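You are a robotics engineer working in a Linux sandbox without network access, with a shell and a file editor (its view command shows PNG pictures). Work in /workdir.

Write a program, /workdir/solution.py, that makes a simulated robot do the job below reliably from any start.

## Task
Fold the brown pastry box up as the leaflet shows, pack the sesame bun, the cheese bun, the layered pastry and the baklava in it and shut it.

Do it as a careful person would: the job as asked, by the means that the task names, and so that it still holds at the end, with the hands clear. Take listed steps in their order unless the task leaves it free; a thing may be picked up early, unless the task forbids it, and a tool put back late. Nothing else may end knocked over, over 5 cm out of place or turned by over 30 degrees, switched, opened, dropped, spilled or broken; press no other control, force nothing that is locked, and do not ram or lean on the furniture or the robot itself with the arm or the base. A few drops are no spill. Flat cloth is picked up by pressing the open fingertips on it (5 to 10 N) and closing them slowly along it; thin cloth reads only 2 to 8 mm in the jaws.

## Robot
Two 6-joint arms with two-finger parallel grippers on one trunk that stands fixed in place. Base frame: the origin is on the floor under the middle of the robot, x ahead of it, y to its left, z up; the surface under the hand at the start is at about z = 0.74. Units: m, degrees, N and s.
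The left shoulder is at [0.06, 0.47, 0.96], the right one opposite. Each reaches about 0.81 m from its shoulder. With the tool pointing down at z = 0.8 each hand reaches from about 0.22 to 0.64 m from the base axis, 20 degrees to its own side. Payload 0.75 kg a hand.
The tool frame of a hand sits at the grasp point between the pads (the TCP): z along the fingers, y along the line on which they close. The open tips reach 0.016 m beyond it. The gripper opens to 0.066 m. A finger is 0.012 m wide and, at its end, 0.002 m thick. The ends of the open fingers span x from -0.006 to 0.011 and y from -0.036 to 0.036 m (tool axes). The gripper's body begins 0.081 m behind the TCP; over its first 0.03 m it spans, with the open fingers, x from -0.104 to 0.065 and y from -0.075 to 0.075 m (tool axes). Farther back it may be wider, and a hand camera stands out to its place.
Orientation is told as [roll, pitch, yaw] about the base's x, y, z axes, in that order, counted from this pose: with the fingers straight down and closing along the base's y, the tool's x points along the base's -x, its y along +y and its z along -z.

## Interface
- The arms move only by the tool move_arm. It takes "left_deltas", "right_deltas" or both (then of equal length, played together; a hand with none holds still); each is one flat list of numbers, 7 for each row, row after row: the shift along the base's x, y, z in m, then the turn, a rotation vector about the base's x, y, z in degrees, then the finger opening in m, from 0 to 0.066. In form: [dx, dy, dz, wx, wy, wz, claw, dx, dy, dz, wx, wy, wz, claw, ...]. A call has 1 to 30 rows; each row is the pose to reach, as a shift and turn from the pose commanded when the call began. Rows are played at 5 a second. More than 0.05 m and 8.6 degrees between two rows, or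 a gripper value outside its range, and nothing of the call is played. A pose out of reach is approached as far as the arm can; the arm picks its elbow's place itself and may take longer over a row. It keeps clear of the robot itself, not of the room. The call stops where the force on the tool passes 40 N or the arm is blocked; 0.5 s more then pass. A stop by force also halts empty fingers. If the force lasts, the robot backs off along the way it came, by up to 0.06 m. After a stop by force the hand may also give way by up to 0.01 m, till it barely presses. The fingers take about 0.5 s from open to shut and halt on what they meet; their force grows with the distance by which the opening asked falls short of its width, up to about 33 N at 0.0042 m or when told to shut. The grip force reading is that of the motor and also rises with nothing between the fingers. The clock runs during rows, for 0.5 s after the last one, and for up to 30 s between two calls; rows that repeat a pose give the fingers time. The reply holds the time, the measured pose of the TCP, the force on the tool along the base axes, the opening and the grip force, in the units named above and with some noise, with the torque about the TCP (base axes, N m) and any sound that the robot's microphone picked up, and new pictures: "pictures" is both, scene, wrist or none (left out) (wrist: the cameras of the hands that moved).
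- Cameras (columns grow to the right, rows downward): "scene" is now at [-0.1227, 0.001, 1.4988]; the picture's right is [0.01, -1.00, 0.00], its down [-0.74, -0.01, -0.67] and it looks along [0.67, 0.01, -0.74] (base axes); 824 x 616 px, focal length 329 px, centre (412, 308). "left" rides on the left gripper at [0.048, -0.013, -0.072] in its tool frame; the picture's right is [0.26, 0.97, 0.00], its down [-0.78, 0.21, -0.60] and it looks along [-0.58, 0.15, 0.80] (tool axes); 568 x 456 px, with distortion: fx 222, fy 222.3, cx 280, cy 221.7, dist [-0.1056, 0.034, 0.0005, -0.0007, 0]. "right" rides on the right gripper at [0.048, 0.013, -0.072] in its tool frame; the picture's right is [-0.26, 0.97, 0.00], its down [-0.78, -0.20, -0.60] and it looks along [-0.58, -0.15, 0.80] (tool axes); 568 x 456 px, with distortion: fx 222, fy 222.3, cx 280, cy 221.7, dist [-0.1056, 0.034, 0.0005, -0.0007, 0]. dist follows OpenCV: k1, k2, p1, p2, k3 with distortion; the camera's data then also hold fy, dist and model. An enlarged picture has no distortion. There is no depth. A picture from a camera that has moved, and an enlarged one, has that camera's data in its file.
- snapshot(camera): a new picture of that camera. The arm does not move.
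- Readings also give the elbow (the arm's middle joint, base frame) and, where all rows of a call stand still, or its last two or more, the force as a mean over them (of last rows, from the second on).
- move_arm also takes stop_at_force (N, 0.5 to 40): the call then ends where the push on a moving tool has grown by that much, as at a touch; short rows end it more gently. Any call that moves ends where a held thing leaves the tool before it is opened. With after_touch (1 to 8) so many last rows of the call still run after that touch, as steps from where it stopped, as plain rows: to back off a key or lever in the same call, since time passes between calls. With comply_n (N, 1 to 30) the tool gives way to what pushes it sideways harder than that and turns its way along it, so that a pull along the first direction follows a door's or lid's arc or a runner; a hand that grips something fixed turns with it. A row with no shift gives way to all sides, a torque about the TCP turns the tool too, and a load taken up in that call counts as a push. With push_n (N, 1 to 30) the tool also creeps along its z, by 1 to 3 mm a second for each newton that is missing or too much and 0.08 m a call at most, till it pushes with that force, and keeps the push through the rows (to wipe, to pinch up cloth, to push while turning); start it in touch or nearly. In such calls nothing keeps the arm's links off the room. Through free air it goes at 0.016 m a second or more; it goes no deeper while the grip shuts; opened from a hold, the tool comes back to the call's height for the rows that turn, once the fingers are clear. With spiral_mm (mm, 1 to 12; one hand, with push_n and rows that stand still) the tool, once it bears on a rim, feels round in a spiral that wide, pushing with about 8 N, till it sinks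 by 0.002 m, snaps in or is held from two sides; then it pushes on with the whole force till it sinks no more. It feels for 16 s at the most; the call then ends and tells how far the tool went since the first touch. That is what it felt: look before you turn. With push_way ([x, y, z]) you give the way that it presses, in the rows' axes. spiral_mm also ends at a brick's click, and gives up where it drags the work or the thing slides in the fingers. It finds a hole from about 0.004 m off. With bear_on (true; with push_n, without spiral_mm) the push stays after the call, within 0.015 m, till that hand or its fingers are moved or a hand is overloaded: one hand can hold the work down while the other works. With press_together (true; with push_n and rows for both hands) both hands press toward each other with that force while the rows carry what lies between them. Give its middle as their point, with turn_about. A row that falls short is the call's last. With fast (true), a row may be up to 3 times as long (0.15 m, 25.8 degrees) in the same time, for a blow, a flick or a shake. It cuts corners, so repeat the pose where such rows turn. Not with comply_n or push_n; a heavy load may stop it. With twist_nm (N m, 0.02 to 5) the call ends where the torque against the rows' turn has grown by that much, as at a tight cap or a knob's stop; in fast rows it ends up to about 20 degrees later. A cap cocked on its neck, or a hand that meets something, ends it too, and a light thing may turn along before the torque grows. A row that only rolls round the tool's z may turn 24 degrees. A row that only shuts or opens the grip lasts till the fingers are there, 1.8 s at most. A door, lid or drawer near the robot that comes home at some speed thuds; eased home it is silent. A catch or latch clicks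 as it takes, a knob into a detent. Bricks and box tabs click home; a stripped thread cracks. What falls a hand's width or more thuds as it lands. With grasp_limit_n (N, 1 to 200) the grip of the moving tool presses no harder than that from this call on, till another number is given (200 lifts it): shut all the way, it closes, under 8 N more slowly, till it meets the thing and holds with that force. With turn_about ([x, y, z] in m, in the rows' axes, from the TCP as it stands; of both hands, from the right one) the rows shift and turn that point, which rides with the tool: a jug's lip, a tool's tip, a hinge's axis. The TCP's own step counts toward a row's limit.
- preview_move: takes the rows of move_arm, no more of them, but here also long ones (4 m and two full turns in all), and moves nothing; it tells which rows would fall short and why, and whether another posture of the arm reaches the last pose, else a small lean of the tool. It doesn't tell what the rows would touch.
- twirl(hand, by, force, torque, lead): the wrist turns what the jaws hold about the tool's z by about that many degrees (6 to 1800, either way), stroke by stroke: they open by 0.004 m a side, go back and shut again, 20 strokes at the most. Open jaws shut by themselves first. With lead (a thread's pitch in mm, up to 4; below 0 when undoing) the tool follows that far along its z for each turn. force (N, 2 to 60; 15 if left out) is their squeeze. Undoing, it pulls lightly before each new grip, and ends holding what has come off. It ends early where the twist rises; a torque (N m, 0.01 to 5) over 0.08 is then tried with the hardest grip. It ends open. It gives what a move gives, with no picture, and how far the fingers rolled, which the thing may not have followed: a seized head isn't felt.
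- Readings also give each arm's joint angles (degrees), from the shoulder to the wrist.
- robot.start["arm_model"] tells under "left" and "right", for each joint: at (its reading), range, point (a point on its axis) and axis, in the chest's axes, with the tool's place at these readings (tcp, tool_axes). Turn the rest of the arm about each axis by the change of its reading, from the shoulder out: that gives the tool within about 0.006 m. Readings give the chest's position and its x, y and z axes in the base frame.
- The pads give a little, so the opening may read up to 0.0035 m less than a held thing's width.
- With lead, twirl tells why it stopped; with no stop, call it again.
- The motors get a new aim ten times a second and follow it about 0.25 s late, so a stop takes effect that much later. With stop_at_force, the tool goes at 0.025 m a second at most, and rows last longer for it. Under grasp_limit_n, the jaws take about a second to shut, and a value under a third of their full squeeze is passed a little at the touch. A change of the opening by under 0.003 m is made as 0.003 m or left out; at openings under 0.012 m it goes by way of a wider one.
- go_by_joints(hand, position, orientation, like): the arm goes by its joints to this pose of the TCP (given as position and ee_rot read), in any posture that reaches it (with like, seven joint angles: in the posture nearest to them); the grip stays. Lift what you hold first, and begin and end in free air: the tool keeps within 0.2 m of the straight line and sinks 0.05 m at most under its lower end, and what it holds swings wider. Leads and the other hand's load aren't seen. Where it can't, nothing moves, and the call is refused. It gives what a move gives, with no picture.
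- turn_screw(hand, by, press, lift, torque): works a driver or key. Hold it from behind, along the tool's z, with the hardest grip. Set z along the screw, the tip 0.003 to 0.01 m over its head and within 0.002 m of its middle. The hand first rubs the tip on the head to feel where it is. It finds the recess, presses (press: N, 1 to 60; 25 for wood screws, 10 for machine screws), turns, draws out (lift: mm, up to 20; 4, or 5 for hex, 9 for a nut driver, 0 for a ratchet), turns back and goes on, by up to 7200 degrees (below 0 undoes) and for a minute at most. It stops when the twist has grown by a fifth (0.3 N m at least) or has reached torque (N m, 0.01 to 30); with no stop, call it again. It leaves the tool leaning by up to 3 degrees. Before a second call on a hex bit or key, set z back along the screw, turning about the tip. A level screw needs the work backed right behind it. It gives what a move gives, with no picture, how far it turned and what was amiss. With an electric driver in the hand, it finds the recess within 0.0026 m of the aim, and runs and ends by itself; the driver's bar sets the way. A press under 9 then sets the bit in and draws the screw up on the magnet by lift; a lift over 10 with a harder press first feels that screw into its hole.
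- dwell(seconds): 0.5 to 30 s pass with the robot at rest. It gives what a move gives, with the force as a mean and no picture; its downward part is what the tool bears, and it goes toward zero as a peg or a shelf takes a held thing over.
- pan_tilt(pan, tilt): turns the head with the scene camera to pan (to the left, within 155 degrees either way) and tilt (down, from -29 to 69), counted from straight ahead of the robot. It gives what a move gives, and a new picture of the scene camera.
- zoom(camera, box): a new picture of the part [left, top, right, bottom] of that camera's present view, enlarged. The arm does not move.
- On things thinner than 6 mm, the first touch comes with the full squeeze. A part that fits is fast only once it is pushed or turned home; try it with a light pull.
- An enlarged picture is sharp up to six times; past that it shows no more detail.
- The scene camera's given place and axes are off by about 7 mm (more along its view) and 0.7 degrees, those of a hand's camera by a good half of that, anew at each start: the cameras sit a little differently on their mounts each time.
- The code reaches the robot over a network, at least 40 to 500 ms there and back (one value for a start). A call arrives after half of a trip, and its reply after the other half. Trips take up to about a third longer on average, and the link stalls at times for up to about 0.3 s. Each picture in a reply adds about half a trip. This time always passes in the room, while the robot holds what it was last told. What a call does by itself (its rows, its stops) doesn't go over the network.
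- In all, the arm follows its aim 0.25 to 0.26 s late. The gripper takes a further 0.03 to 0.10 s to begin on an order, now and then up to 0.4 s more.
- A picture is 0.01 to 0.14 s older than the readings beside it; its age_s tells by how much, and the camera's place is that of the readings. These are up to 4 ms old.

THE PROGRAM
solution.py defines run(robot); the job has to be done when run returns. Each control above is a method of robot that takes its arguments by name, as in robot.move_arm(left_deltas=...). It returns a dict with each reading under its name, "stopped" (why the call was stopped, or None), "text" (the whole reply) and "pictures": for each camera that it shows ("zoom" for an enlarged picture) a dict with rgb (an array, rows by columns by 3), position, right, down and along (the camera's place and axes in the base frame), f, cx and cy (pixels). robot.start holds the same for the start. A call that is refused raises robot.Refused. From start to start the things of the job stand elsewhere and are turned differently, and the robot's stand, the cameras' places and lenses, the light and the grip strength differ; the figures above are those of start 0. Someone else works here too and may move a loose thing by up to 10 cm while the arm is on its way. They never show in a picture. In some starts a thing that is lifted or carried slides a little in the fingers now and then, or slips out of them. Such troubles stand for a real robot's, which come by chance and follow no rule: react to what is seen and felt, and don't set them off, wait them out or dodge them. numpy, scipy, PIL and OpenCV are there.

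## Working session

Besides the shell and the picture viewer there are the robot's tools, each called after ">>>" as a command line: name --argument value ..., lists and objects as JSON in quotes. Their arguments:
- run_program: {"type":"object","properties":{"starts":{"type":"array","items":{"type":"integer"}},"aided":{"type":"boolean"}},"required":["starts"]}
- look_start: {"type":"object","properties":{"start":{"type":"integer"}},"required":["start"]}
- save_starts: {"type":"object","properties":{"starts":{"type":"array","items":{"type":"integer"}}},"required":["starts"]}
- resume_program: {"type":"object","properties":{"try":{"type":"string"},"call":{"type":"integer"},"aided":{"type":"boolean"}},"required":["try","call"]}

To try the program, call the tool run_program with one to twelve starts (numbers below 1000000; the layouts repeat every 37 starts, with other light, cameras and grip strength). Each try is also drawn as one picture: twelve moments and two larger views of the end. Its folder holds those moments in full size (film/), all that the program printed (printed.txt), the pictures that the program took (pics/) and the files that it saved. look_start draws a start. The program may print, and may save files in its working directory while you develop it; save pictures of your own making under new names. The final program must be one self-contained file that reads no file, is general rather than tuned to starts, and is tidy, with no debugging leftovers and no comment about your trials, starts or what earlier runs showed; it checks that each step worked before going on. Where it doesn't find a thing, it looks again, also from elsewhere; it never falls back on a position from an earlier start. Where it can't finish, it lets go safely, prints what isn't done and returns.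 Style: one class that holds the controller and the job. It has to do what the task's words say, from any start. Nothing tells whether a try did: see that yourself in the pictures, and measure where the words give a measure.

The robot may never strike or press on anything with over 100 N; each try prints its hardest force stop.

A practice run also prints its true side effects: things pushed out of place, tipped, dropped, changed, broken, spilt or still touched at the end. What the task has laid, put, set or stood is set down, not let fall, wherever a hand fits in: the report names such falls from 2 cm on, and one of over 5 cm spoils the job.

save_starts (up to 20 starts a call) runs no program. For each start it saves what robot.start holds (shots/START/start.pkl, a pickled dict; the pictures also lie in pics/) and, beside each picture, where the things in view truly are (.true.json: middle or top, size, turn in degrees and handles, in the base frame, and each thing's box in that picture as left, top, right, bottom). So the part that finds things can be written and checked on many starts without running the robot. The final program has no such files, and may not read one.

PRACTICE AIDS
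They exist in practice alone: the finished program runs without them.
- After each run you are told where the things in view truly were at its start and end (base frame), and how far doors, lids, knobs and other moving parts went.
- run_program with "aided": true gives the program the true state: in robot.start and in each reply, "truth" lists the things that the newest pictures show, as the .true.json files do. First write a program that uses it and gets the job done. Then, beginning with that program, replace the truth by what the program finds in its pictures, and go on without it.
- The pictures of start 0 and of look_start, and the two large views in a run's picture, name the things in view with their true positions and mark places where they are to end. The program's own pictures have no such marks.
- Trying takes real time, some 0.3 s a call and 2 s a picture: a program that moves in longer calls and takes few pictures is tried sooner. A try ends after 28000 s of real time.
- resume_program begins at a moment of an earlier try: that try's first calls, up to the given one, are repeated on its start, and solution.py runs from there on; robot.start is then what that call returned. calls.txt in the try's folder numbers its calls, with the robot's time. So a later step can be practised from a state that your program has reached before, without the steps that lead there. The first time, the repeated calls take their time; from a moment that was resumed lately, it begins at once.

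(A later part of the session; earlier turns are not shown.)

```bash
cd /workdir && ls && wc -l src/*.py ex/*.py
```

```text
an1.py
an2.py
cam.py
err007.pkl
ex
hm.py
lg.sh
lib0.py
lib1.py
m.png
mk.py
mk.sh
mk2.py
mont.py
pics
runs
shots
solution.py
src
st1.py
start0
summ.py
t1.py
t2.py
t3.py
t4.py
t5.py
t6.py
t7.py
t8.py
vis.py
  378 src/a_math.py
  355 src/b_ctrl.py
  183 src/c_job.py
   71 src/dev.py
   14 ex/a1.py
   33 ex/a10.py
   34 ex/a11.py
   18 ex/a2.py
   19 ex/a3.py
   27 ex/a4.py
   20 ex/a5.py
   16 ex/a6.py
   23 ex/a7.py
   28 ex/a8.py
   24 ex/a9.py
   16 ex/b1.py
   10 ex/c1.py
    9 ex/c2.py
    8 ex/c3.py
   13 ex/c4.py
   13 ex/c5.py
   11 ex/c6.py
    3 ex/c7.py
 1326 total
```

```bash
cd /workdir && cat src/a_math.py
```

```text
"""Folds the pastry box as its leaflet shows, packs the four pastries and shuts the lid.

The hands and cameras are first calibrated on the flat blank. After that a hinged model of the box is
fitted to the pictures after every step, and all motions are laid out in the box's frame: origin in the
middle of its floor, Y toward the lid, X toward the far side wall. Units are m, N and degrees; only
joint angles are in radians.
"""
import re
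from types import SimpleNamespace

import cv2
import numpy as np
from scipy.optimize import least_squares
from scipy.spatial.transform import Rotation

LEFT, RIGHT, SCENE = "left", "right", "scene"
MIRROR, OTHER = {LEFT: -1, RIGHT: 1}, {LEFT: RIGHT, RIGHT: LEFT}
X, Y, Z = np.eye(3)
NONE = np.zeros(3)
TABLE = 0.74
PLATFORM_X, PLATFORM_Z = 0.18, 0.833      # front edge and top of the plate that carries the arms


# ---------------------------------------------------------------- geometry

def vec(*values):
    return np.array(values, float)


def unit(v):
    return np.asarray(v, float) / np.linalg.norm(v)


def cos_sin(degrees):
    return np.cos(np.radians(degrees)), np.sin(np.radians(degrees))


def turn(rotvec):
    return Rotation.from_rotvec(rotvec, degrees=True).as_matrix()


def turn_between(to, start):
    return Rotation.from_matrix(to @ start.T).as_rotvec(degrees=True)


def about_y(a):
    return np.array([[np.cos(a), 0, np.sin(a)], [0, 1, 0], [-np.sin(a), 0, np.cos(a)]])


def about_z(a):
    return np.array([[np.cos(a), -np.sin(a), 0], [np.sin(a), np.cos(a), 0], [0, 0, 1]])


def tool_axes(along, closing):
    """Tool orientation with the fingers along one direction and closing as nearly as can be along another."""
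    z = unit(along)
    y = unit(closing - z * (closing @ z))
    return np.column_stack([np.cross(y, z), y, z])


def rigid(R, p):
    T = np.eye(4)
    T[:3, :3], T[:3, 3] = R, p
    return T


def nudge(six):
    """Rigid motion given as a shift and a rotation vector."""
    return rigid(turn(six[3:]), six[:3])


def flat_pose(x, y, yaw):
    return rigid(turn(yaw * Z), vec(x, y, TABLE))


def apply(T, points):
    return points @ T[:3, :3].T + T[:3, 3]


# ---------------------------------------------------------------- arm model

TOOL_DOWN = np.diag([-1.0, 1.0, -1.0])
UPPER_ARM, FOREARM, WRIST_TO_TCP = vec(0.06, 0, 0.3), 0.3, 0.1997
JOINT_RANGE = np.radians([[-175, 175], [-104, 70], [2, 178], [-175, 175], [-105, 126], [-175, 175]])
JOINT_FRICTION = np.radians([0.25, 0.6, 0.46, 0.14, 0.14, 0.33])    # lag behind the command
FRICTION_PER_SAG = vec(0, 0.18, 0, 0, 0, 0)                         # further lag under load
JOINT_SAG = np.radians([0, 2.95, 1.75, 5.5, 4.5, 0])                # per metre of the hand's lever
JOINT_STIFFNESS = vec(70, 250, 200, 60, 90, 10)                     # N m per radian
TIP_X, TIP_Z, TIP_HALF_WIDTH, TIP_THICKNESS = 0.003, 0.015, 0.005, 0.002
FULL_GAP = 0.066


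def shoulder(hand):
    return vec(0.06, -0.47 * MIRROR[hand], 0.96)


def forward(hand, q):
    """TCP position and orientation at the given joint angles."""
    m = MIRROR[hand]
    waist = about_z(m * q[0])
    forearm = waist @ about_y(q[1] + q[2])
    R = forearm @ about_z(m * q[3]) @ about_y(q[4]) @ about_z(m * q[5])
    return shoulder(hand) + waist @ about_y(q[1]) @ UPPER_ARM + forearm[:, 2] * FOREARM + R[:, 2] * WRIST_TO_TCP, R


def inverse(hand, p, R, near=None):
    """Joint angles for a TCP pose, with the wrist as near as can be to a given posture; None if out of reach."""
    m = MIRROR[hand]
    wrist = p - R[:, 2] * WRIST_TO_TCP - shoulder(hand)
    upper, kink = np.linalg.norm(UPPER_ARM), np.arctan2(UPPER_ARM[0], UPPER_ARM[2])
    if np.linalg.norm(wrist) > upper + FOREARM:
        return None
    waist = np.arctan2(wrist[1], wrist[0])
    elbow = np.arccos((wrist @ wrist - upper ** 2 - FOREARM ** 2) / (2 * upper * FOREARM))
    pitch = np.arctan2(np.hypot(*wrist[:2]), wrist[2])
    pitch -= np.arctan2(FOREARM * np.sin(elbow), upper + FOREARM * np.cos(elbow))
    M = (about_z(waist) @ about_y(pitch + elbow)).T @ R
    q = vec(m * waist, pitch - kink, elbow + kink, m * np.arctan2(M[1, 2], M[0, 2]),
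            np.arccos(np.clip(M[2, 2], -1, 1)), m * np.arctan2(M[2, 1], -M[2, 0]))
    if near is None:
        return q
    flipped = q + [0, 0, 0, np.pi, -2 * q[4], np.pi]
    options = [near + (c - near + np.pi) % (2 * np.pi) - np.pi for c in (q, flipped)]
    return min(options, key=lambda c: np.abs(c - near).sum())


def jacobian(hand, q, point):
    """Velocity of a point of the tool for each joint."""
    m = MIRROR[hand]
    waist = about_z(m * q[0])
    forearm = waist @ about_y(q[1] + q[2])
    p, R = forward(hand, q)
    base, wrist = shoulder(hand), p - R[:, 2] * WRIST_TO_TCP
    axes = [m * Z, waist[:, 1], waist[:, 1], m * forearm[:, 2], (forearm @ about_z(m * q[3]))[:, 1], m * R[:, 2]]
    pivots = [base, base, wrist - forearm[:, 2] * FOREARM, wrist, wrist, wrist]
    return np.cross(axes, p + R @ point - np.array(pivots)).T


def sag(hand, q):
    return -JOINT_SAG * jacobian(hand, q, vec(-0.01, 0, -0.12))[2]


# ---------------------------------------------------------------- box model

CARD = 0.003
SIDE_X, END_Y, EAR_Y, WALL = 0.0865, 0.0915, 0.0884, 0.053
LID_X, LID_START, LID_END = 0.083, 0.1445, 0.319
(FLOOR, FRONT, TOP, INNER, BACK, LID, FLAP), PANEL_COUNT = range(7), 15
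SIDE, WING = {1: 7, -1: 8}, {1: 9, -1: 10}
EAR = {(1, -1): 11, (1, 1): 12, (-1, -1): 13, (-1, 1): 14}


def blank_panels():
    """For each panel: its parent, a point on its crease, the way it extends from there and its outline."""
    def mirrored(half):
        return half + [(-x, y) for x, y in half[::-1]]

    panels = {
        FLOOR: (None, (0, 0), (0, 0), mirrored([(SIDE_X, -END_Y), (SIDE_X, END_Y)])),
        FRONT: (FLOOR, (0, -END_Y), (0, -1), mirrored([(0.088, -END_Y), (0.088, -0.1445)])),
        TOP: (FRONT, (0, -0.1445), (0, -1), mirrored([(0.0845, -0.1445), (0.0845, -0.152)])),
        INNER: (TOP, (0, -0.152), (0, -1), mirrored([(0.0845, -0.152), (0.0815, -0.2035), (0.065, -0.2035),
                                                    (0.0635, -0.2065), (0.0325, -0.2065), (0.031, -0.2035)])),
        BACK: (FLOOR, (0, END_Y), (0, 1), mirrored([(0.087, END_Y), (0.087, LID_START)])),
        LID: (BACK, (0, LID_START), (0, 1), mirrored([(LID_X, LID_START), (LID_X, LID_END)])),
        FLAP: (LID, (0, LID_END), (0, 1), mirrored([(0.0785, LID_END), (0.0665, 0.365)]))}
    side = [(SIDE_X, -EAR_Y), (0.14, -EAR_Y), (0.14, EAR_Y), (SIDE_X, EAR_Y)]
    wing = [(LID_X, 0.1513), (0.091, 0.153), (0.101, 0.16), (0.111, 0.17), (0.12, 0.184), (0.129, 0.201),
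            (0.129, 0.2955), (LID_X, 0.313)]
    ear = [(0.0905, EAR_Y), (0.1385, EAR_Y), (0.1385, 0.129), (0.1295, 0.149), (0.0905, 0.149)]
    for e in (1, -1):
        panels[SIDE[e]] = (FLOOR, (e * SIDE_X, 0), (e, 0), [(e * x, y) for x, y in side])
        panels[WING[e]] = (LID, (e * LID_X, 0), (e, 0), [(e * x, y) for x, y in wing])
        for f in (1, -1):
            panels[EAR[e, f]] = (SIDE[e], (0, f * EAR_Y), (0, f), [(e * x, f * y) for x, y in ear])
    return [panels[i] for i in range(PANEL_COUNT)]


PANELS = blank_panels()
SLOTS = [[(e * x, y) for x, y in ((0.03, -0.0872), (0.0665, -0.0872), (0.0665, -0.0832), (0.03, -0.0832))]
         for e in (1, -1)]
OUTLINES = [(i, panel[3]) for i, panel in enumerate(PANELS)] + [(-1, slot) for slot in SLOTS]
MAP_CORNER, MAP_SCALE = vec(-0.175, -0.25), 2000


def panel_map():
    labels = np.full((1300, 700), -1, np.int16)
    for i, outline in OUTLINES:
        corners = np.round((np.array(outline) - MAP_CORNER) * MAP_SCALE * 16 - 8).astype(np.int32)
        cv2.fillPoly(labels, [corners], i, shift=4)
    return labels


PANEL_MAP = panel_map()


def panel_at(xy):
    """The panel at points of the flat blank, -1 beside it."""
    cell = ((xy - MAP_CORNER) * MAP_SCALE).astype(int)
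    return PANEL_MAP[np.clip(cell[..., 1], 0, 1299), np.clip(cell[..., 0], 0, 699)]


def edge_samples():
    """Points along all cuts and creases of the blank."""
    rows = []
    for i, outline in OUTLINES:
        i, outline = max(i, FLOOR), np.array(outline)
        for a, b in zip(outline, np.roll(outline, -1, 0)):
            count, along = int(np.linalg.norm(b - a) / 0.005), unit(b - a)
            for share in (np.arange(count) + 0.5) / max(count, 1):
                p, out = a + (b - a) * share, vec(along[1], -along[0])
                out = out if panel_at(p - out * 0.001) == i else -out
                beyond = panel_at(p + out * 0.0007)
                if beyond < 0 or beyond == PANELS[i][0]:
                    rows.append((*p, *along, *out, i, beyond >= 0))
    rows = np.array(rows)
    return SimpleNamespace(at=rows[:, :2], along=rows[:, 2:4], out=rows[:, 4:6], panel=rows[:, 6].astype(int),
                           crease=rows[:, 7] > 0)


EDGES = edge_samples()


def panel_poses(pose, folds):
    """For each panel the motion that takes its place in the flat blank (mid-card) to its present one."""
    poses = [pose @ rigid(np.eye(3), Z * CARD / 2)]
    for (parent, crease, way, _), angle in zip(PANELS[1:], folds[1:]):
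        crease, way, (c, s) = vec(*crease, 0), vec(*way, 0), cos_sin(angle)
        R = np.eye(3) + (c - 1) * (np.outer(way, way) + np.outer(Z, Z)) + s * (np.outer(Z, way) - np.outer(way, Z))
        poses.append(poses[parent] @ rigid(R, crease - R @ crease))
    return np.array(poses)


# ---------------------------------------------------------------- pictures

def make_view(picture):
    """A picture with its camera as the robot tells it, made ready for finding edges."""
    u, _, v = np.linalg.svd(np.array([picture["right"], picture["down"], picture["along"]], float).T)
    told = rigid(u @ v, picture["position"])
    rgb = np.ascontiguousarray(picture["rgb"][..., :3])
    red, blue = rgb[..., 0].astype(int), rgb[..., 2].astype(int)
    robot = ((red < 50) | ((red - blue < 18) & (red < 130))).astype(np.uint8)
    robot = cv2.dilate(cv2.morphologyEx(robot, cv2.MORPH_OPEN, np.ones((7, 7), np.uint8)), np.ones((9, 9), np.uint8))
    lens = picture.get("dist")
    return SimpleNamespace(
        told=told, pose=told, rgb=rgb, hidden=robot.astype(np.float32),
        focal=vec(picture["f"], picture.get("fy") or picture["f"]), centre=vec(picture["cx"], picture["cy"]) - 0.5,
        lens=np.zeros(5) if lens is None else np.array(lens, float),
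        log=np.log(cv2.GaussianBlur(rgb.astype(np.float32), (0, 0), 0.8) + 12))


def project(view, points):
    d = (points - view.pose[:3, 3]) @ view.pose[:3, :3]
    depth = np.maximum(d[..., 2], 1e-3)
    x, y = d[..., 0] / depth, d[..., 1] / depth
    r = np.minimum(x * x + y * y, 4.0)
    k1, k2, p1, p2, k3 = view.lens
    radial = 1 + r * (k1 + r * (k2 + r * k3))
    bent = [x * radial + 2 * p1 * x * y + p2 * (r + 2 * x * x), y * radial + p1 * (r + 2 * y * y) + 2 * p2 * x * y]
    return np.stack(bent, -1) * view.focal + view.centre


def sample(image, pixels, outside=0):
    pixels = pixels.astype(np.float32)
    return cv2.remap(image, pixels[..., 0], pixels[..., 1], cv2.INTER_LINEAR,
                     borderMode=cv2.BORDER_CONSTANT, borderValue=outside)


def edge_points(view, poses):
    """Both corners of each card edge as the view shows them, and the edge's direction."""
    T = poses[EDGES.panel]
    at, along, out = (np.einsum("nij,nj->ni", T[:, :3, :2], a) for a in (EDGES.at, EDGES.along, EDGES.out))
    at = at + T[:, :3, 3]
    to_eye = view.pose[:3, 3] - at
    face = T[:, :3, 2] * np.sign((T[:, :3, 2] * to_eye).sum(1))[:, None] * CARD / 2
    return at + face, np.where(((out * to_eye).sum(1) > 0)[:, None], at - face, at + face), along


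def in_sight(view, poses, points):
    """Which edge points lie before the camera with no other panel in between."""
    eye = view.pose[:3, 3]
    seen = (points - eye) @ view.pose[:3, 2] > 0.02
    for i, T in enumerate(poses):
        a, b = (points - T[:3, 3]) @ T[:3, :3], (eye - T[:3, 3]) @ T[:3, :3]
        share = a[:, 2] / (a[:, 2] - b[2] + 1e-12)
        crossing = a[:, :2] + (b[:2] - a[:, :2]) * np.clip(share, 0, 1)[:, None]
        seen &= ~((EDGES.panel != i) & (share > 0) & (share < 1) & (np.abs(a[:, 2]) > 0.002) & (panel_at(crossing) == i))
    return seen


def edge_contrast(view, pose, folds, reach):
    """Contrast of the picture at each pixel offset across each visible edge point of the model."""
    poses = panel_poses(pose, folds)
    near, far, along = edge_points(view, poses)
    a, b = project(view, near), project(view, far)
    use = in_sight(view, poses, near) & (~EDGES.crease | (np.abs(folds[EDGES.panel]) > 25))
    index = np.flatnonzero(use & (sample(view.hidden, a[None], 1)[0] < 0.01))
    a, b = a[index], b[index]
    if not len(index):
        return index, a, a, np.zeros((0, 2 * reach + 1))
    tangent = project(view, near[index] + along[index] * 0.002) - a
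    length = np.linalg.norm(tangent, axis=1, keepdims=True) + 1e-9
    normal = tangent[:, ::-1] * (1, -1) / length
    tangent *= np.minimum(1, 4 / length)
    contrast = 0
    for corner in (a, b):
        pixels = corner[:, None] + normal[:, None] * np.arange(-reach - 1, reach + 2.0)[:, None]
        strip = np.mean([sample(view.log, pixels + tangent[:, None] * k) for k in (-1, -0.5, 0, 0.5, 1)], 0)
        step = strip[:, 2:] - strip[:, :-2]
        grey = step.mean(2)
        strength = np.sqrt(grey ** 2 + 4 * ((step - grey[..., None]) ** 2).sum(2))
        contrast = contrast + np.where(sample(view.hidden, pixels, 1)[:, 1:-1] > 0.01, 0, strength) / 2
    return index, a, normal, contrast


def fit_box(views, pose, folds, spread, free=(), fold_spread=20, reaches=(12, 8, 5, 3, 3)):
    """Draws the model onto the edges in the pictures by moving the box and turning the creases in free."""
    free = list(free)
    prior = np.r_[spread, [fold_spread] * len(free)] ** -2.0
    x, information = np.zeros(len(prior)), np.diag(prior)
    hit, panel = np.zeros(0), np.zeros(0, int)

    def state(x):
        turned = folds.copy()
        turned[free] += x[6:]
        return rigid(turn(x[3:6]) @ pose[:3, :3], pose[:3, 3] + x[:3]), turned

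    steps = np.r_[[1e-4] * 3, [0.02] * 3, [0.1] * len(free)]
    for reach in reaches:
        varied = [panel_poses(*state(x + step)) for step in np.diag(steps)]
        offsets, found = np.arange(-reach, reach + 1.0), []
        for view in views:
            index, a, normal, contrast = edge_contrast(view, *state(x), reach)
            merit = np.minimum(contrast, 0.3) * np.exp(-0.6 * (offsets / reach) ** 2) + contrast * 1e-3
            best = np.clip(merit.argmax(1), 1, 2 * reach - 1)
            before, peak, after = (contrast[np.arange(len(index)), best + k] for k in (-1, 0, 1))
            miss = offsets[best] + np.clip((before - after) / np.minimum(before - 2 * peak + after, -1e-6) / 2, -0.5, 0.5)
            slopes = [((project(view, edge_points(view, p)[0][index]) - a) * normal).sum(1) for p in varied]
            found.append((np.array(slopes).T / steps, miss, np.clip((peak - 0.025) / 0.08, 0, 1), EDGES.panel[index]))
        J, miss, trust, panel = (np.concatenate(column) for column in zip(*found))
        change = np.zeros(len(x))
        for slack in (reach, reach / 2, reach / 3, reach / 3):
            weight = 0.25 * trust / (1 + ((miss - J @ change) / max(slack, 1)) ** 2) ** 2
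            information = J.T @ (J * weight[:, None]) + np.diag(prior)
            change = np.linalg.solve(information, J.T @ (weight * miss) - prior * x)
        x = x + change
        hit = trust * (np.abs(miss - J @ change) < 1.5)
    fitted_pose, fitted_folds = state(x)
    return SimpleNamespace(pose=fitted_pose, folds=fitted_folds, covariance=np.linalg.inv(information),
                           hits=hit.sum(), quality=hit.sum() / max(len(hit), 20),
                           panel_hits=np.bincount(panel, hit, PANEL_COUNT),
                           panel_points=np.bincount(panel, minlength=PANEL_COUNT))


def top_view(view, image, xs, ys, height=0.0):
    """The image as seen from straight above, rows along x and columns along y."""
    x, y = np.meshgrid(xs, ys, indexing="ij")
    return sample(image, project(view, np.stack([x, y, np.full(x.shape, TABLE + height)], -1)))


def blank_candidates(view):
    """Places and turns at which the flat blank's shape best covers what is yellower than the table."""
    cell = 0.004
    xs, ys = np.arange(-0.2, 1.2, cell), np.arange(-0.8, 1.0, cell)
    red, green, blue = np.moveaxis(top_view(view, cv2.blur(view.rgb, (3, 3)), xs, ys).astype(np.float32) + 1, -1, 0)
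    unseen = (top_view(view, 1 - view.hidden, xs, ys) < 0.5) | (xs < PLATFORM_X + 0.05)[:, None]
    warm = ~unseen & (blue < 0.8 * red)
    hue = (green - blue) / np.maximum(red - blue, 1)
    yellow = np.where(warm, np.clip((hue - np.median(hue[warm])) / 0.15, -0.5, 1), np.where(unseen, 0.1, -0.5))
    u, v = np.meshgrid(*[np.arange(-100, 101) * cell] * 2, indexing="ij")
    found = []
    for yaw in range(-90, 91, 3):
        inside = (panel_at(np.stack([u, v], -1) @ turn(yaw * Z)[:2, :2]) >= 0).astype(np.float32)
        rim = cv2.dilate(inside, np.ones((13, 13), np.uint8)) - inside
        score = cv2.matchTemplate(yellow.astype(np.float32), inside - rim, cv2.TM_CCORR)
        i, j = np.unravel_index(score.argmax(), score.shape)
        found.append((score[i, j], xs[i + 100], ys[j + 100], yaw))
    return [flat_pose(*place) for _, *place in sorted(found, reverse=True)[:4]]
```

```bash
cd /workdir && cat src/b_ctrl.py
```

```text
class Setback(Exception):
    """A step did not go as planned."""


class PastryBoxJob:
    """Drives both arms in calibrated coordinates and does the job."""

    def __init__(self, robot):
        self.robot = robot
        self.reading = dict(robot.start)
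        self.head = robot.start["pictures"][SCENE]
        self.joint_offset = {hand: np.zeros(6) for hand in MIRROR}
        self.mount = {camera: np.zeros(6) for camera in (LEFT, RIGHT, SCENE)}
        self.box, self.folds = None, np.zeros(PANEL_COUNT)
        self.hands = {hand: SimpleNamespace(finger=0, lag=np.zeros(6), trim=np.zeros(6)) for hand in MIRROR}
        for hand, state in self.hands.items():
            self.take_up(hand)
            q = self.joints(hand)
            state.sent = forward(hand, q - sag(hand, q))[0], TOOL_DOWN

    # ------------------------------------------------------------ motion

    def call(self, control, **arguments):
        try:
            reply = getattr(self.robot, control)(**arguments)
        except self.robot.Refused as refusal:
            raise Setback(f"{control} was refused: {refusal}") from None
        self.reading.update(reply)
        return reply

    def told_pose(self, hand):
        R = Rotation.from_euler("xyz", self.reading[hand + "_ee_rot"], degrees=True).as_matrix() @ TOOL_DOWN
        return np.array(self.reading[hand + "_position"]), R

    def joints(self, hand):
        coarse = np.radians(self.reading[hand + "_joint angles"])[[0, 1, 3, 4, 5, 6]]
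        q = inverse(hand, *self.told_pose(hand), coarse)
        return coarse if q is None else q

    def gap(self, hand):
        return self.reading[hand + "_grip_width"]

    def tip_in_tool(self, hand, gap):
        """The steered point: the end of one finger's inner face, or midway between the two."""
        return vec(TIP_X, self.hands[hand].finger * gap / 2, TIP_Z)

    def tip(self, hand):
        p, R = forward(hand, self.joints(hand) + self.joint_offset[hand])
        return p + R @ self.tip_in_tool(hand, self.gap(hand))

    def miss(self, hand):
        """How far the tip is from where it was sent."""
        return self.tip(hand) - self.hands[hand].p

    def steer_finger(self, hand, finger):
        state = self.hands[hand]
        state.p = state.p + state.R[:, 1] * (finger - state.finger) * state.gap / 2
        state.finger = finger

    def take_up(self, hand):
        """Goes on from where the hand is, which the robot also takes as commanded after a stop."""
        state = self.hands[hand]
        state.p, state.R = self.tip(hand), forward(hand, self.joints(hand) + self.joint_offset[hand])[1]
        state.q, state.gap, state.push, state.sent = self.joints(hand), self.gap(hand), NONE, self.told_pose(hand)

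    def posture(self, hand, p, R, gap, near=None):
        """Joint readings that put the tip at p, None if the arm has none."""
        q = inverse(hand, p - R @ self.tip_in_tool(hand, gap), R, near)
        if q is None:
            return None
        q = q - self.joint_offset[hand]
        return q if ((q > JOINT_RANGE[:, 0]) & (q < JOINT_RANGE[:, 1])).all() else None

    def spread_out(self, paths, step, twist):
        """Fills the paths in with small steps, the same number for each hand."""
        keys = ("p", "R", "gap", "push")
        rows = {hand: [{key: getattr(self.hands[hand], key) for key in keys}] for hand in paths}
        for k in range(max(map(len, paths.values()))):
            legs = {hand: (rows[hand][-1], {**rows[hand][-1], **path[min(k, len(path) - 1)]})
                    for hand, path in paths.items()}
            count = max(max(np.linalg.norm(b["p"] - a["p"]) / step, np.linalg.norm(turn_between(b["R"], a["R"])) / twist)
                        for a, b in legs.values())
            count = max(1, int(np.ceil(count - 1e-6)))
            for hand, (a, b) in legs.items():
                for share in np.arange(1, count + 1) / count:
                    row = {key: a[key] * (1 - share) + b[key] * share for key in ("p", "gap", "push")}
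                    rows[hand].append({**row, "R": turn(turn_between(b["R"], a["R"]) * share) @ a["R"]})
        return {hand: path[1:] for hand, path in rows.items()}

    def commands(self, hand, rows):
        """Poses to command so that the soft joints reach the rows and press with the rows' push."""
        state, out = self.hands[hand], []
        last, lag = state.q, state.lag
        for row in rows:
            q = self.posture(hand, row["p"], row["R"], row["gap"], last)
            if q is None or row["p"][2] < TABLE - 0.006:
                raise Setback(f"the {hand} hand cannot go to {np.round(row['p'], 3)}")
            lag, last = np.clip(lag + (q - last) / np.radians(0.25), -1, 1), q
            give = jacobian(hand, q, self.tip_in_tool(hand, row["gap"])).T @ row["push"] / JOINT_STIFFNESS
            droop = sag(hand, q)
            lead = (JOINT_FRICTION + FRICTION_PER_SAG * np.abs(droop)) * lag
            out.append((*forward(hand, q - droop + lead + give + state.trim), row["gap"]))
        return out, dict(rows[-1], q=last, lag=lag)

    def move(self, paths, step=0.03, twist=7, hold=0, **options):
        """Moves the hands along lists of waypoints, each with any of p, R, gap and push, and stays hold rows."""
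        paths = {hand: [path] if isinstance(path, dict) else path for hand, path in paths.items()}
        rows = {hand: path + path[-1:] * hold for hand, path in self.spread_out(paths, step, twist).items()}
        planned = {hand: self.commands(hand, path) for hand, path in rows.items()}
        reply = self.play([dict(zip(rows, poses)) for poses in zip(*(poses for poses, _ in planned.values()))], **options)
        for hand, (_, reached) in planned.items():
            vars(self.hands[hand]).update(reached)
        return reply

    def within_limits(self, goals):
        """The commands with more of them in between wherever a step is longer than the robot allows."""
        rows = [{hand: self.hands[hand].sent for hand in goals[0]}]
        for goal in goals:
            legs = {hand: (p, R, goal[hand][0] - p, turn_between(goal[hand][1], R)) for hand, (p, R, *_) in rows[-1].items()}
            count = 1 + int(max(max(np.linalg.norm(leg[2]) / 0.048, np.linalg.norm(leg[3]) / 8.3) for leg in legs.values()))
            rows += [{hand: (p + shift * share, turn(twist * share) @ R, goal[hand][2])
                      for hand, (p, R, shift, twist) in legs.items()} for share in np.arange(1, count + 1) / count]
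        return rows[1:]

    def play(self, goals, pictures=None, carrying=False, **options):
        """Sends the commands; card that slips from between the fingers halts the robot but is no reason to end."""
        while goals:
            goals = self.within_limits(goals)
            batch, goals = goals[:30], goals[30:]
            for hand in batch[0]:
                p0, R0 = self.hands[hand].sent
                options[hand + "_deltas"] = [float(x) for p, R, gap in (row[hand] for row in batch)
                                             for x in (*(p - p0), *turn_between(R, R0), np.clip(gap, 0, FULL_GAP))]
            if pictures and not goals:
                options["pictures"] = pictures
            reply = self.call("move_arm", **options)
            slipped = re.search(r"row (\d+).*left the tool", reply["stopped"] or "")
            if slipped and not carrying:
                resting = {hand: (*state.sent, state.gap) for hand, state in self.hands.items()}
                goals = [{**resting, **row} for row in batch[int(slipped[1]) - 1:] + goals]
                for hand, state in self.hands.items():
                    state.sent = self.told_pose(hand)
            elif reply["stopped"] or "short" in reply["text"]:
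                for hand in (MIRROR if reply["stopped"] else batch[0]):
                    self.take_up(hand)
                raise Setback(f"the arm was stopped: {reply['stopped'] or 'out of reach'}")
            else:
                for hand, (p, R, _) in batch[-1].items():
                    self.hands[hand].sent = p, R
        return reply

    def settle(self, hand):
        """In free air: takes out what the tip is still off."""
        state = self.hands[hand]
        state.trim = np.clip(state.trim + state.q - self.joints(hand), -0.02, 0.02)

    def travel(self, goals, **options):
        """Long moves through free air, evenly in the joints and never lower than their ends."""
        paths = {}
        for hand, goal in goals.items():
            state = self.hands[hand]
            goal = {"R": state.R, "gap": state.gap, **goal}
            q = self.posture(hand, goal["p"], goal["R"], goal["gap"])
            if q is None:
                raise Setback(f"the {hand} hand cannot reach {np.round(goal['p'], 3)}")
            paths[hand], state.trim = [], np.zeros(6)
            count = 2 + int(np.abs(q - state.q).max() / np.radians(7))
            for share in np.arange(1, count + 1) / count:
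                p, R = forward(hand, state.q + (q - state.q) * share + self.joint_offset[hand])
                p = p + R @ self.tip_in_tool(hand, goal["gap"])
                p[2] = max(p[2], min(state.p[2], goal["p"][2]))
                paths[hand].append(dict(p=p, R=R, gap=goal["gap"], push=NONE))
        return self.move(paths, step=0.047, twist=8.2, **options)

    def raised(self, hand, height):
        p = self.hands[hand].p
        return vec(p[0], p[1], max(p[2], TABLE + height))

    def lift(self, *hands, height=0.1):
        """Takes the hands straight up, with the jaws a little open so that no card comes along."""
        self.move({hand: [dict(push=NONE), dict(p=self.raised(hand, height), gap=max(self.hands[hand].gap, 0.012))]
                   for hand in hands})

    def park(self, *hands):
        for hand in hands:
            self.steer_finger(hand, 0)
        if any(self.hands[hand].p[2] < TABLE + 0.09 for hand in hands):
            self.lift(*hands)
        self.travel({hand: dict(p=vec(0.33, -0.44 * MIRROR[hand], 1.0), R=self.leaning(0, 0, 45, False)) for hand in hands},
                    hold=1)
        for hand in hands:
            self.resync(hand)

    def resync(self, hand):
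        """In free air: a hand that rests far from its goal shows that the robot's commanded pose is another."""
        state = self.hands[hand]
        (p, R), (goal, axes) = self.told_pose(hand), forward(hand, state.q)
        if np.linalg.norm(p - goal) > 0.005 or np.linalg.norm(turn_between(R, axes)) > 1.5:
            state.sent = state.sent[0] + p - goal, R @ axes.T @ state.sent[1]

    # ------------------------------------------------------------ the box's frame

    def at(self, x, y, z=0.0):
        return apply(self.box, vec(x, y, z))

    def way(self, x, y, z=0.0):
        return self.box[:3, :3] @ vec(x, y, z)

    def in_box(self, p):
        return (p - self.box[:3, 3]) @ self.box[:3, :3]

    def leaning(self, to_x, to_y, facing, in_box=True):
        """Tool orientation with the wrist leaning toward X and Y and the hand's camera facing a bearing."""
        c, s = cos_sin(facing)
        R = tool_axes(-vec(*np.tan(np.radians([to_x, to_y])), 1), vec(-s, c, 0))
        return self.box[:3, :3] @ R if in_box else R

    def reaching(self, hand, points, facing, lean=(0, 0), reach=0.575):
        """The orientation with the least added lean toward the shoulder that brings all points within reach."""
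        toward = unit((shoulder(hand) - np.mean(points, 0))[:2]) @ self.box[:2, :2]
        for extra in np.arange(0, 1.3, 0.05):
            R = self.leaning(*np.degrees(np.arctan(np.tan(np.radians(lean)) + extra * toward)), facing)
            if np.linalg.norm(np.array(points) - R[:, 2] * (WRIST_TO_TCP + TIP_Z) - shoulder(hand), axis=1).max() < reach:
                return R
        raise Setback(f"the box is out of the {hand} hand's reach")

    def tip_clearance(self, hand, R):
        """How far the lowest corner of the fingertip lies below the steered point."""
        finger = self.hands[hand].finger
        thickness = abs(R[2, 1]) if finger == 0 else max(0, -finger * R[2, 1])
        return abs(R[2, 0]) * TIP_HALF_WIDTH + thickness * TIP_THICKNESS

    # ------------------------------------------------------------ seeing

    def camera_pose(self, view, joint_offset, mount):
        pose = view.told @ nudge(mount)
        if view.camera == SCENE:
            return pose
        true, told = (rigid(*forward(view.camera, view.q + offset)[::-1]) for offset in (joint_offset, 0))
        return true @ np.linalg.inv(told) @ pose

    def view(self, camera, picture):
        view = make_view(picture)
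        view.camera, view.q = camera, None if camera == SCENE else self.joints(camera)
        view.pose = self.camera_pose(view, self.joint_offset.get(camera), self.mount[camera])
        return view

    def hand_view(self, hand):
        return self.view(hand, self.call("snapshot", camera=hand)["pictures"][hand])

    def scene_view(self, points):
        """An enlarged picture of the head camera that shows all the points."""
        head = self.view(SCENE, self.head)
        pixels, size = project(head, points), np.array(head.rgb.shape[1::-1])
        half = np.minimum(((pixels.max(0) - pixels.min(0)) / size).max() / 2 * size + 12, size / 2)
        middle = np.clip((pixels.max(0) + pixels.min(0)) / 2, half, size - half)
        window = [int(x) for x in (*(middle - half), *(middle + half))]
        return self.view(SCENE, self.call("zoom", camera=SCENE, box=window)["pictures"]["zoom"])

    def box_view(self):
        poses = panel_poses(self.box, self.folds)
        return self.scene_view(np.vstack([apply(T, np.c_[panel[3], np.zeros(len(panel[3]))])
                                          for T, panel in zip(poses, PANELS)]))

    def find_blank(self):
        """Finds the flat blank anywhere on the table and returns a close view of it with the fit."""
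        self.head = self.call("pan_tilt", pan=8, tilt=54)["pictures"][SCENE]
        view = self.view(SCENE, self.head)
        spread = (0.01, 0.01, 0.01, 0.5, 0.5, 3)
        fits = [fit_box([view], pose, self.folds, spread, reaches=(6, 4, 3, 3)) for pose in blank_candidates(view)]
        self.box = max(fits, key=lambda fit: fit.hits).pose
        view = self.box_view()
        fit = fit_box([view], self.box, self.folds, (0.02, 0.02, 0.02, 2, 2, 3))
        if fit.quality < 0.5:
            raise Setback("the flat box is not in sight")
        self.box = flat_pose(*fit.pose[:2, 3], turn_between(fit.pose[:3, :3], np.eye(3))[2])
        return view, fit

    def look(self, free=(), hands=(), scene=True, **options):
        """Brings the box's place and the creases in free up to date."""
        views = [self.box_view()] * scene + [self.hand_view(hand) for hand in hands]
        fit = fit_box(views, self.box, self.folds, (0.01, 0.01, 1e-4, 0.01, 0.01, 3), free,
                      **{"reaches": (20, 12, 8, 5, 3, 3), **options})
        self.box, self.folds = flat_pose(*fit.pose[:2, 3], turn_between(fit.pose[:3, :3], np.eye(3))[2]), fit.folds
        return fit

    # ------------------------------------------------------------ calibration

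    def calibrate(self):
        """Finds the joints' offsets and the cameras' places from pictures of the blank in several postures."""
        postures = {LEFT: [(0, 0, 90), (-25, 0, 45), (20, 0, 0), (0, 30, -30), (0, 0, -90), (0, -20, 10)],
                    RIGHT: [(-10, -25, 90), (0, -5, 80), (-30, -10, 55), (-20, -35, 35), (15, -20, 5), (-5, -30, -25)]}
        shots = [self.measure_shot(*self.find_blank())]
        for hand, over in ((LEFT, -0.03), (RIGHT, -0.13)):
            for to_x, to_y, facing in postures[hand]:
                R, p = self.leaning(to_x, to_y, facing, False), self.at(0, over, 0.13)
                p[0] = np.clip(p[0], 0.33, 0.46)
                while np.linalg.norm(p - R[:, 2] * (WRIST_TO_TCP + TIP_Z) - shoulder(hand)) > 0.575:
                    p[1] -= 0.01 * MIRROR[hand]
                reply = self.travel({hand: dict(p=p, R=R, gap=FULL_GAP)}, hold=2, pictures="wrist")
                view = self.view(hand, reply["pictures"][hand])
                fit = self.fit_loosely(view, self.tip(hand))
                if fit.quality > 0.7 and fit.hits > 60:
                    shots.append(self.measure_shot(view, fit))
                    self.solve_calibration(shots)
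            self.park(hand)

    def fit_loosely(self, view, tip):
        """Fits the blank to a picture of a hand whose pose may be some degrees off."""
        best = None
        for tilt in [NONE] + [sign * 3 * axis for axis in (X, Y, Z) for sign in (1, -1)]:
            start = rigid(turn(tilt), tip - turn(tilt) @ tip) @ self.box
            fit = fit_box([view], start, self.folds, (0.02, 0.02, 0.02, 6, 6, 6), reaches=(20, 14, 10, 7, 5, 3, 3))
            if best is None or fit.hits > best.hits:
                best = fit
            if best.quality > 0.9:
                break
        return best

    @staticmethod
    def measure_shot(view, fit):
        """The blank's pose before the camera, with weights that allow for what the model leaves out."""
        lever = np.radians(np.cross(np.eye(3), fit.pose[:3, 3] - view.pose[:3, 3]).T)
        carry = np.block([[np.eye(3), lever], [np.zeros((3, 3)), np.eye(3)]])
        covariance = fit.covariance + carry @ np.diag([0.0004] * 3 + [0.1 * (view.camera != SCENE)] * 3) ** 2 @ carry.T
        return SimpleNamespace(view=view, seen=fit.pose, then=view.pose, weights=np.linalg.inv(np.linalg.cholesky(covariance)))

    def solve_calibration(self, shots):
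        joint_spread = np.radians([0.6, 0.8, 0.8, 2.2, 2.2, 2.2])
        hand_spread, scene_spread = [0.003] * 3 + [0.35] * 3, [0.006, 0.006, 0.01, 0.6, 0.6, 0.6]
        spread = np.r_[joint_spread, joint_spread, hand_spread, hand_spread, scene_spread]

        def unpack(x):
            parts = (x[:30] * spread).reshape(5, 6)
            return (dict(zip((LEFT, RIGHT), parts)), dict(zip((LEFT, RIGHT, SCENE), parts[2:])),
                    self.box @ nudge(vec(x[30] / 100, x[31] / 100, 0, 0, 0, x[32])))

        def misfit(x):
            offsets, mounts, box = unpack(x)
            out = [x[:30]]
            for shot in shots:
                camera = shot.view.camera
                seen = shot.then @ np.linalg.inv(self.camera_pose(shot.view, offsets.get(camera), mounts[camera])) @ box
                out.append(shot.weights @ np.r_[seen[:3, 3] - shot.seen[:3, 3], turn_between(seen[:3, :3], shot.seen[:3, :3])])
            return np.concatenate(out)

        solution = least_squares(misfit, np.zeros(33), loss="soft_l1", f_scale=2)
        self.joint_offset, self.mount, self.box = unpack(solution.x)
        for hand, state in self.hands.items():
            sent = state.sent
            self.take_up(hand)
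            state.sent = sent
        return solution
```

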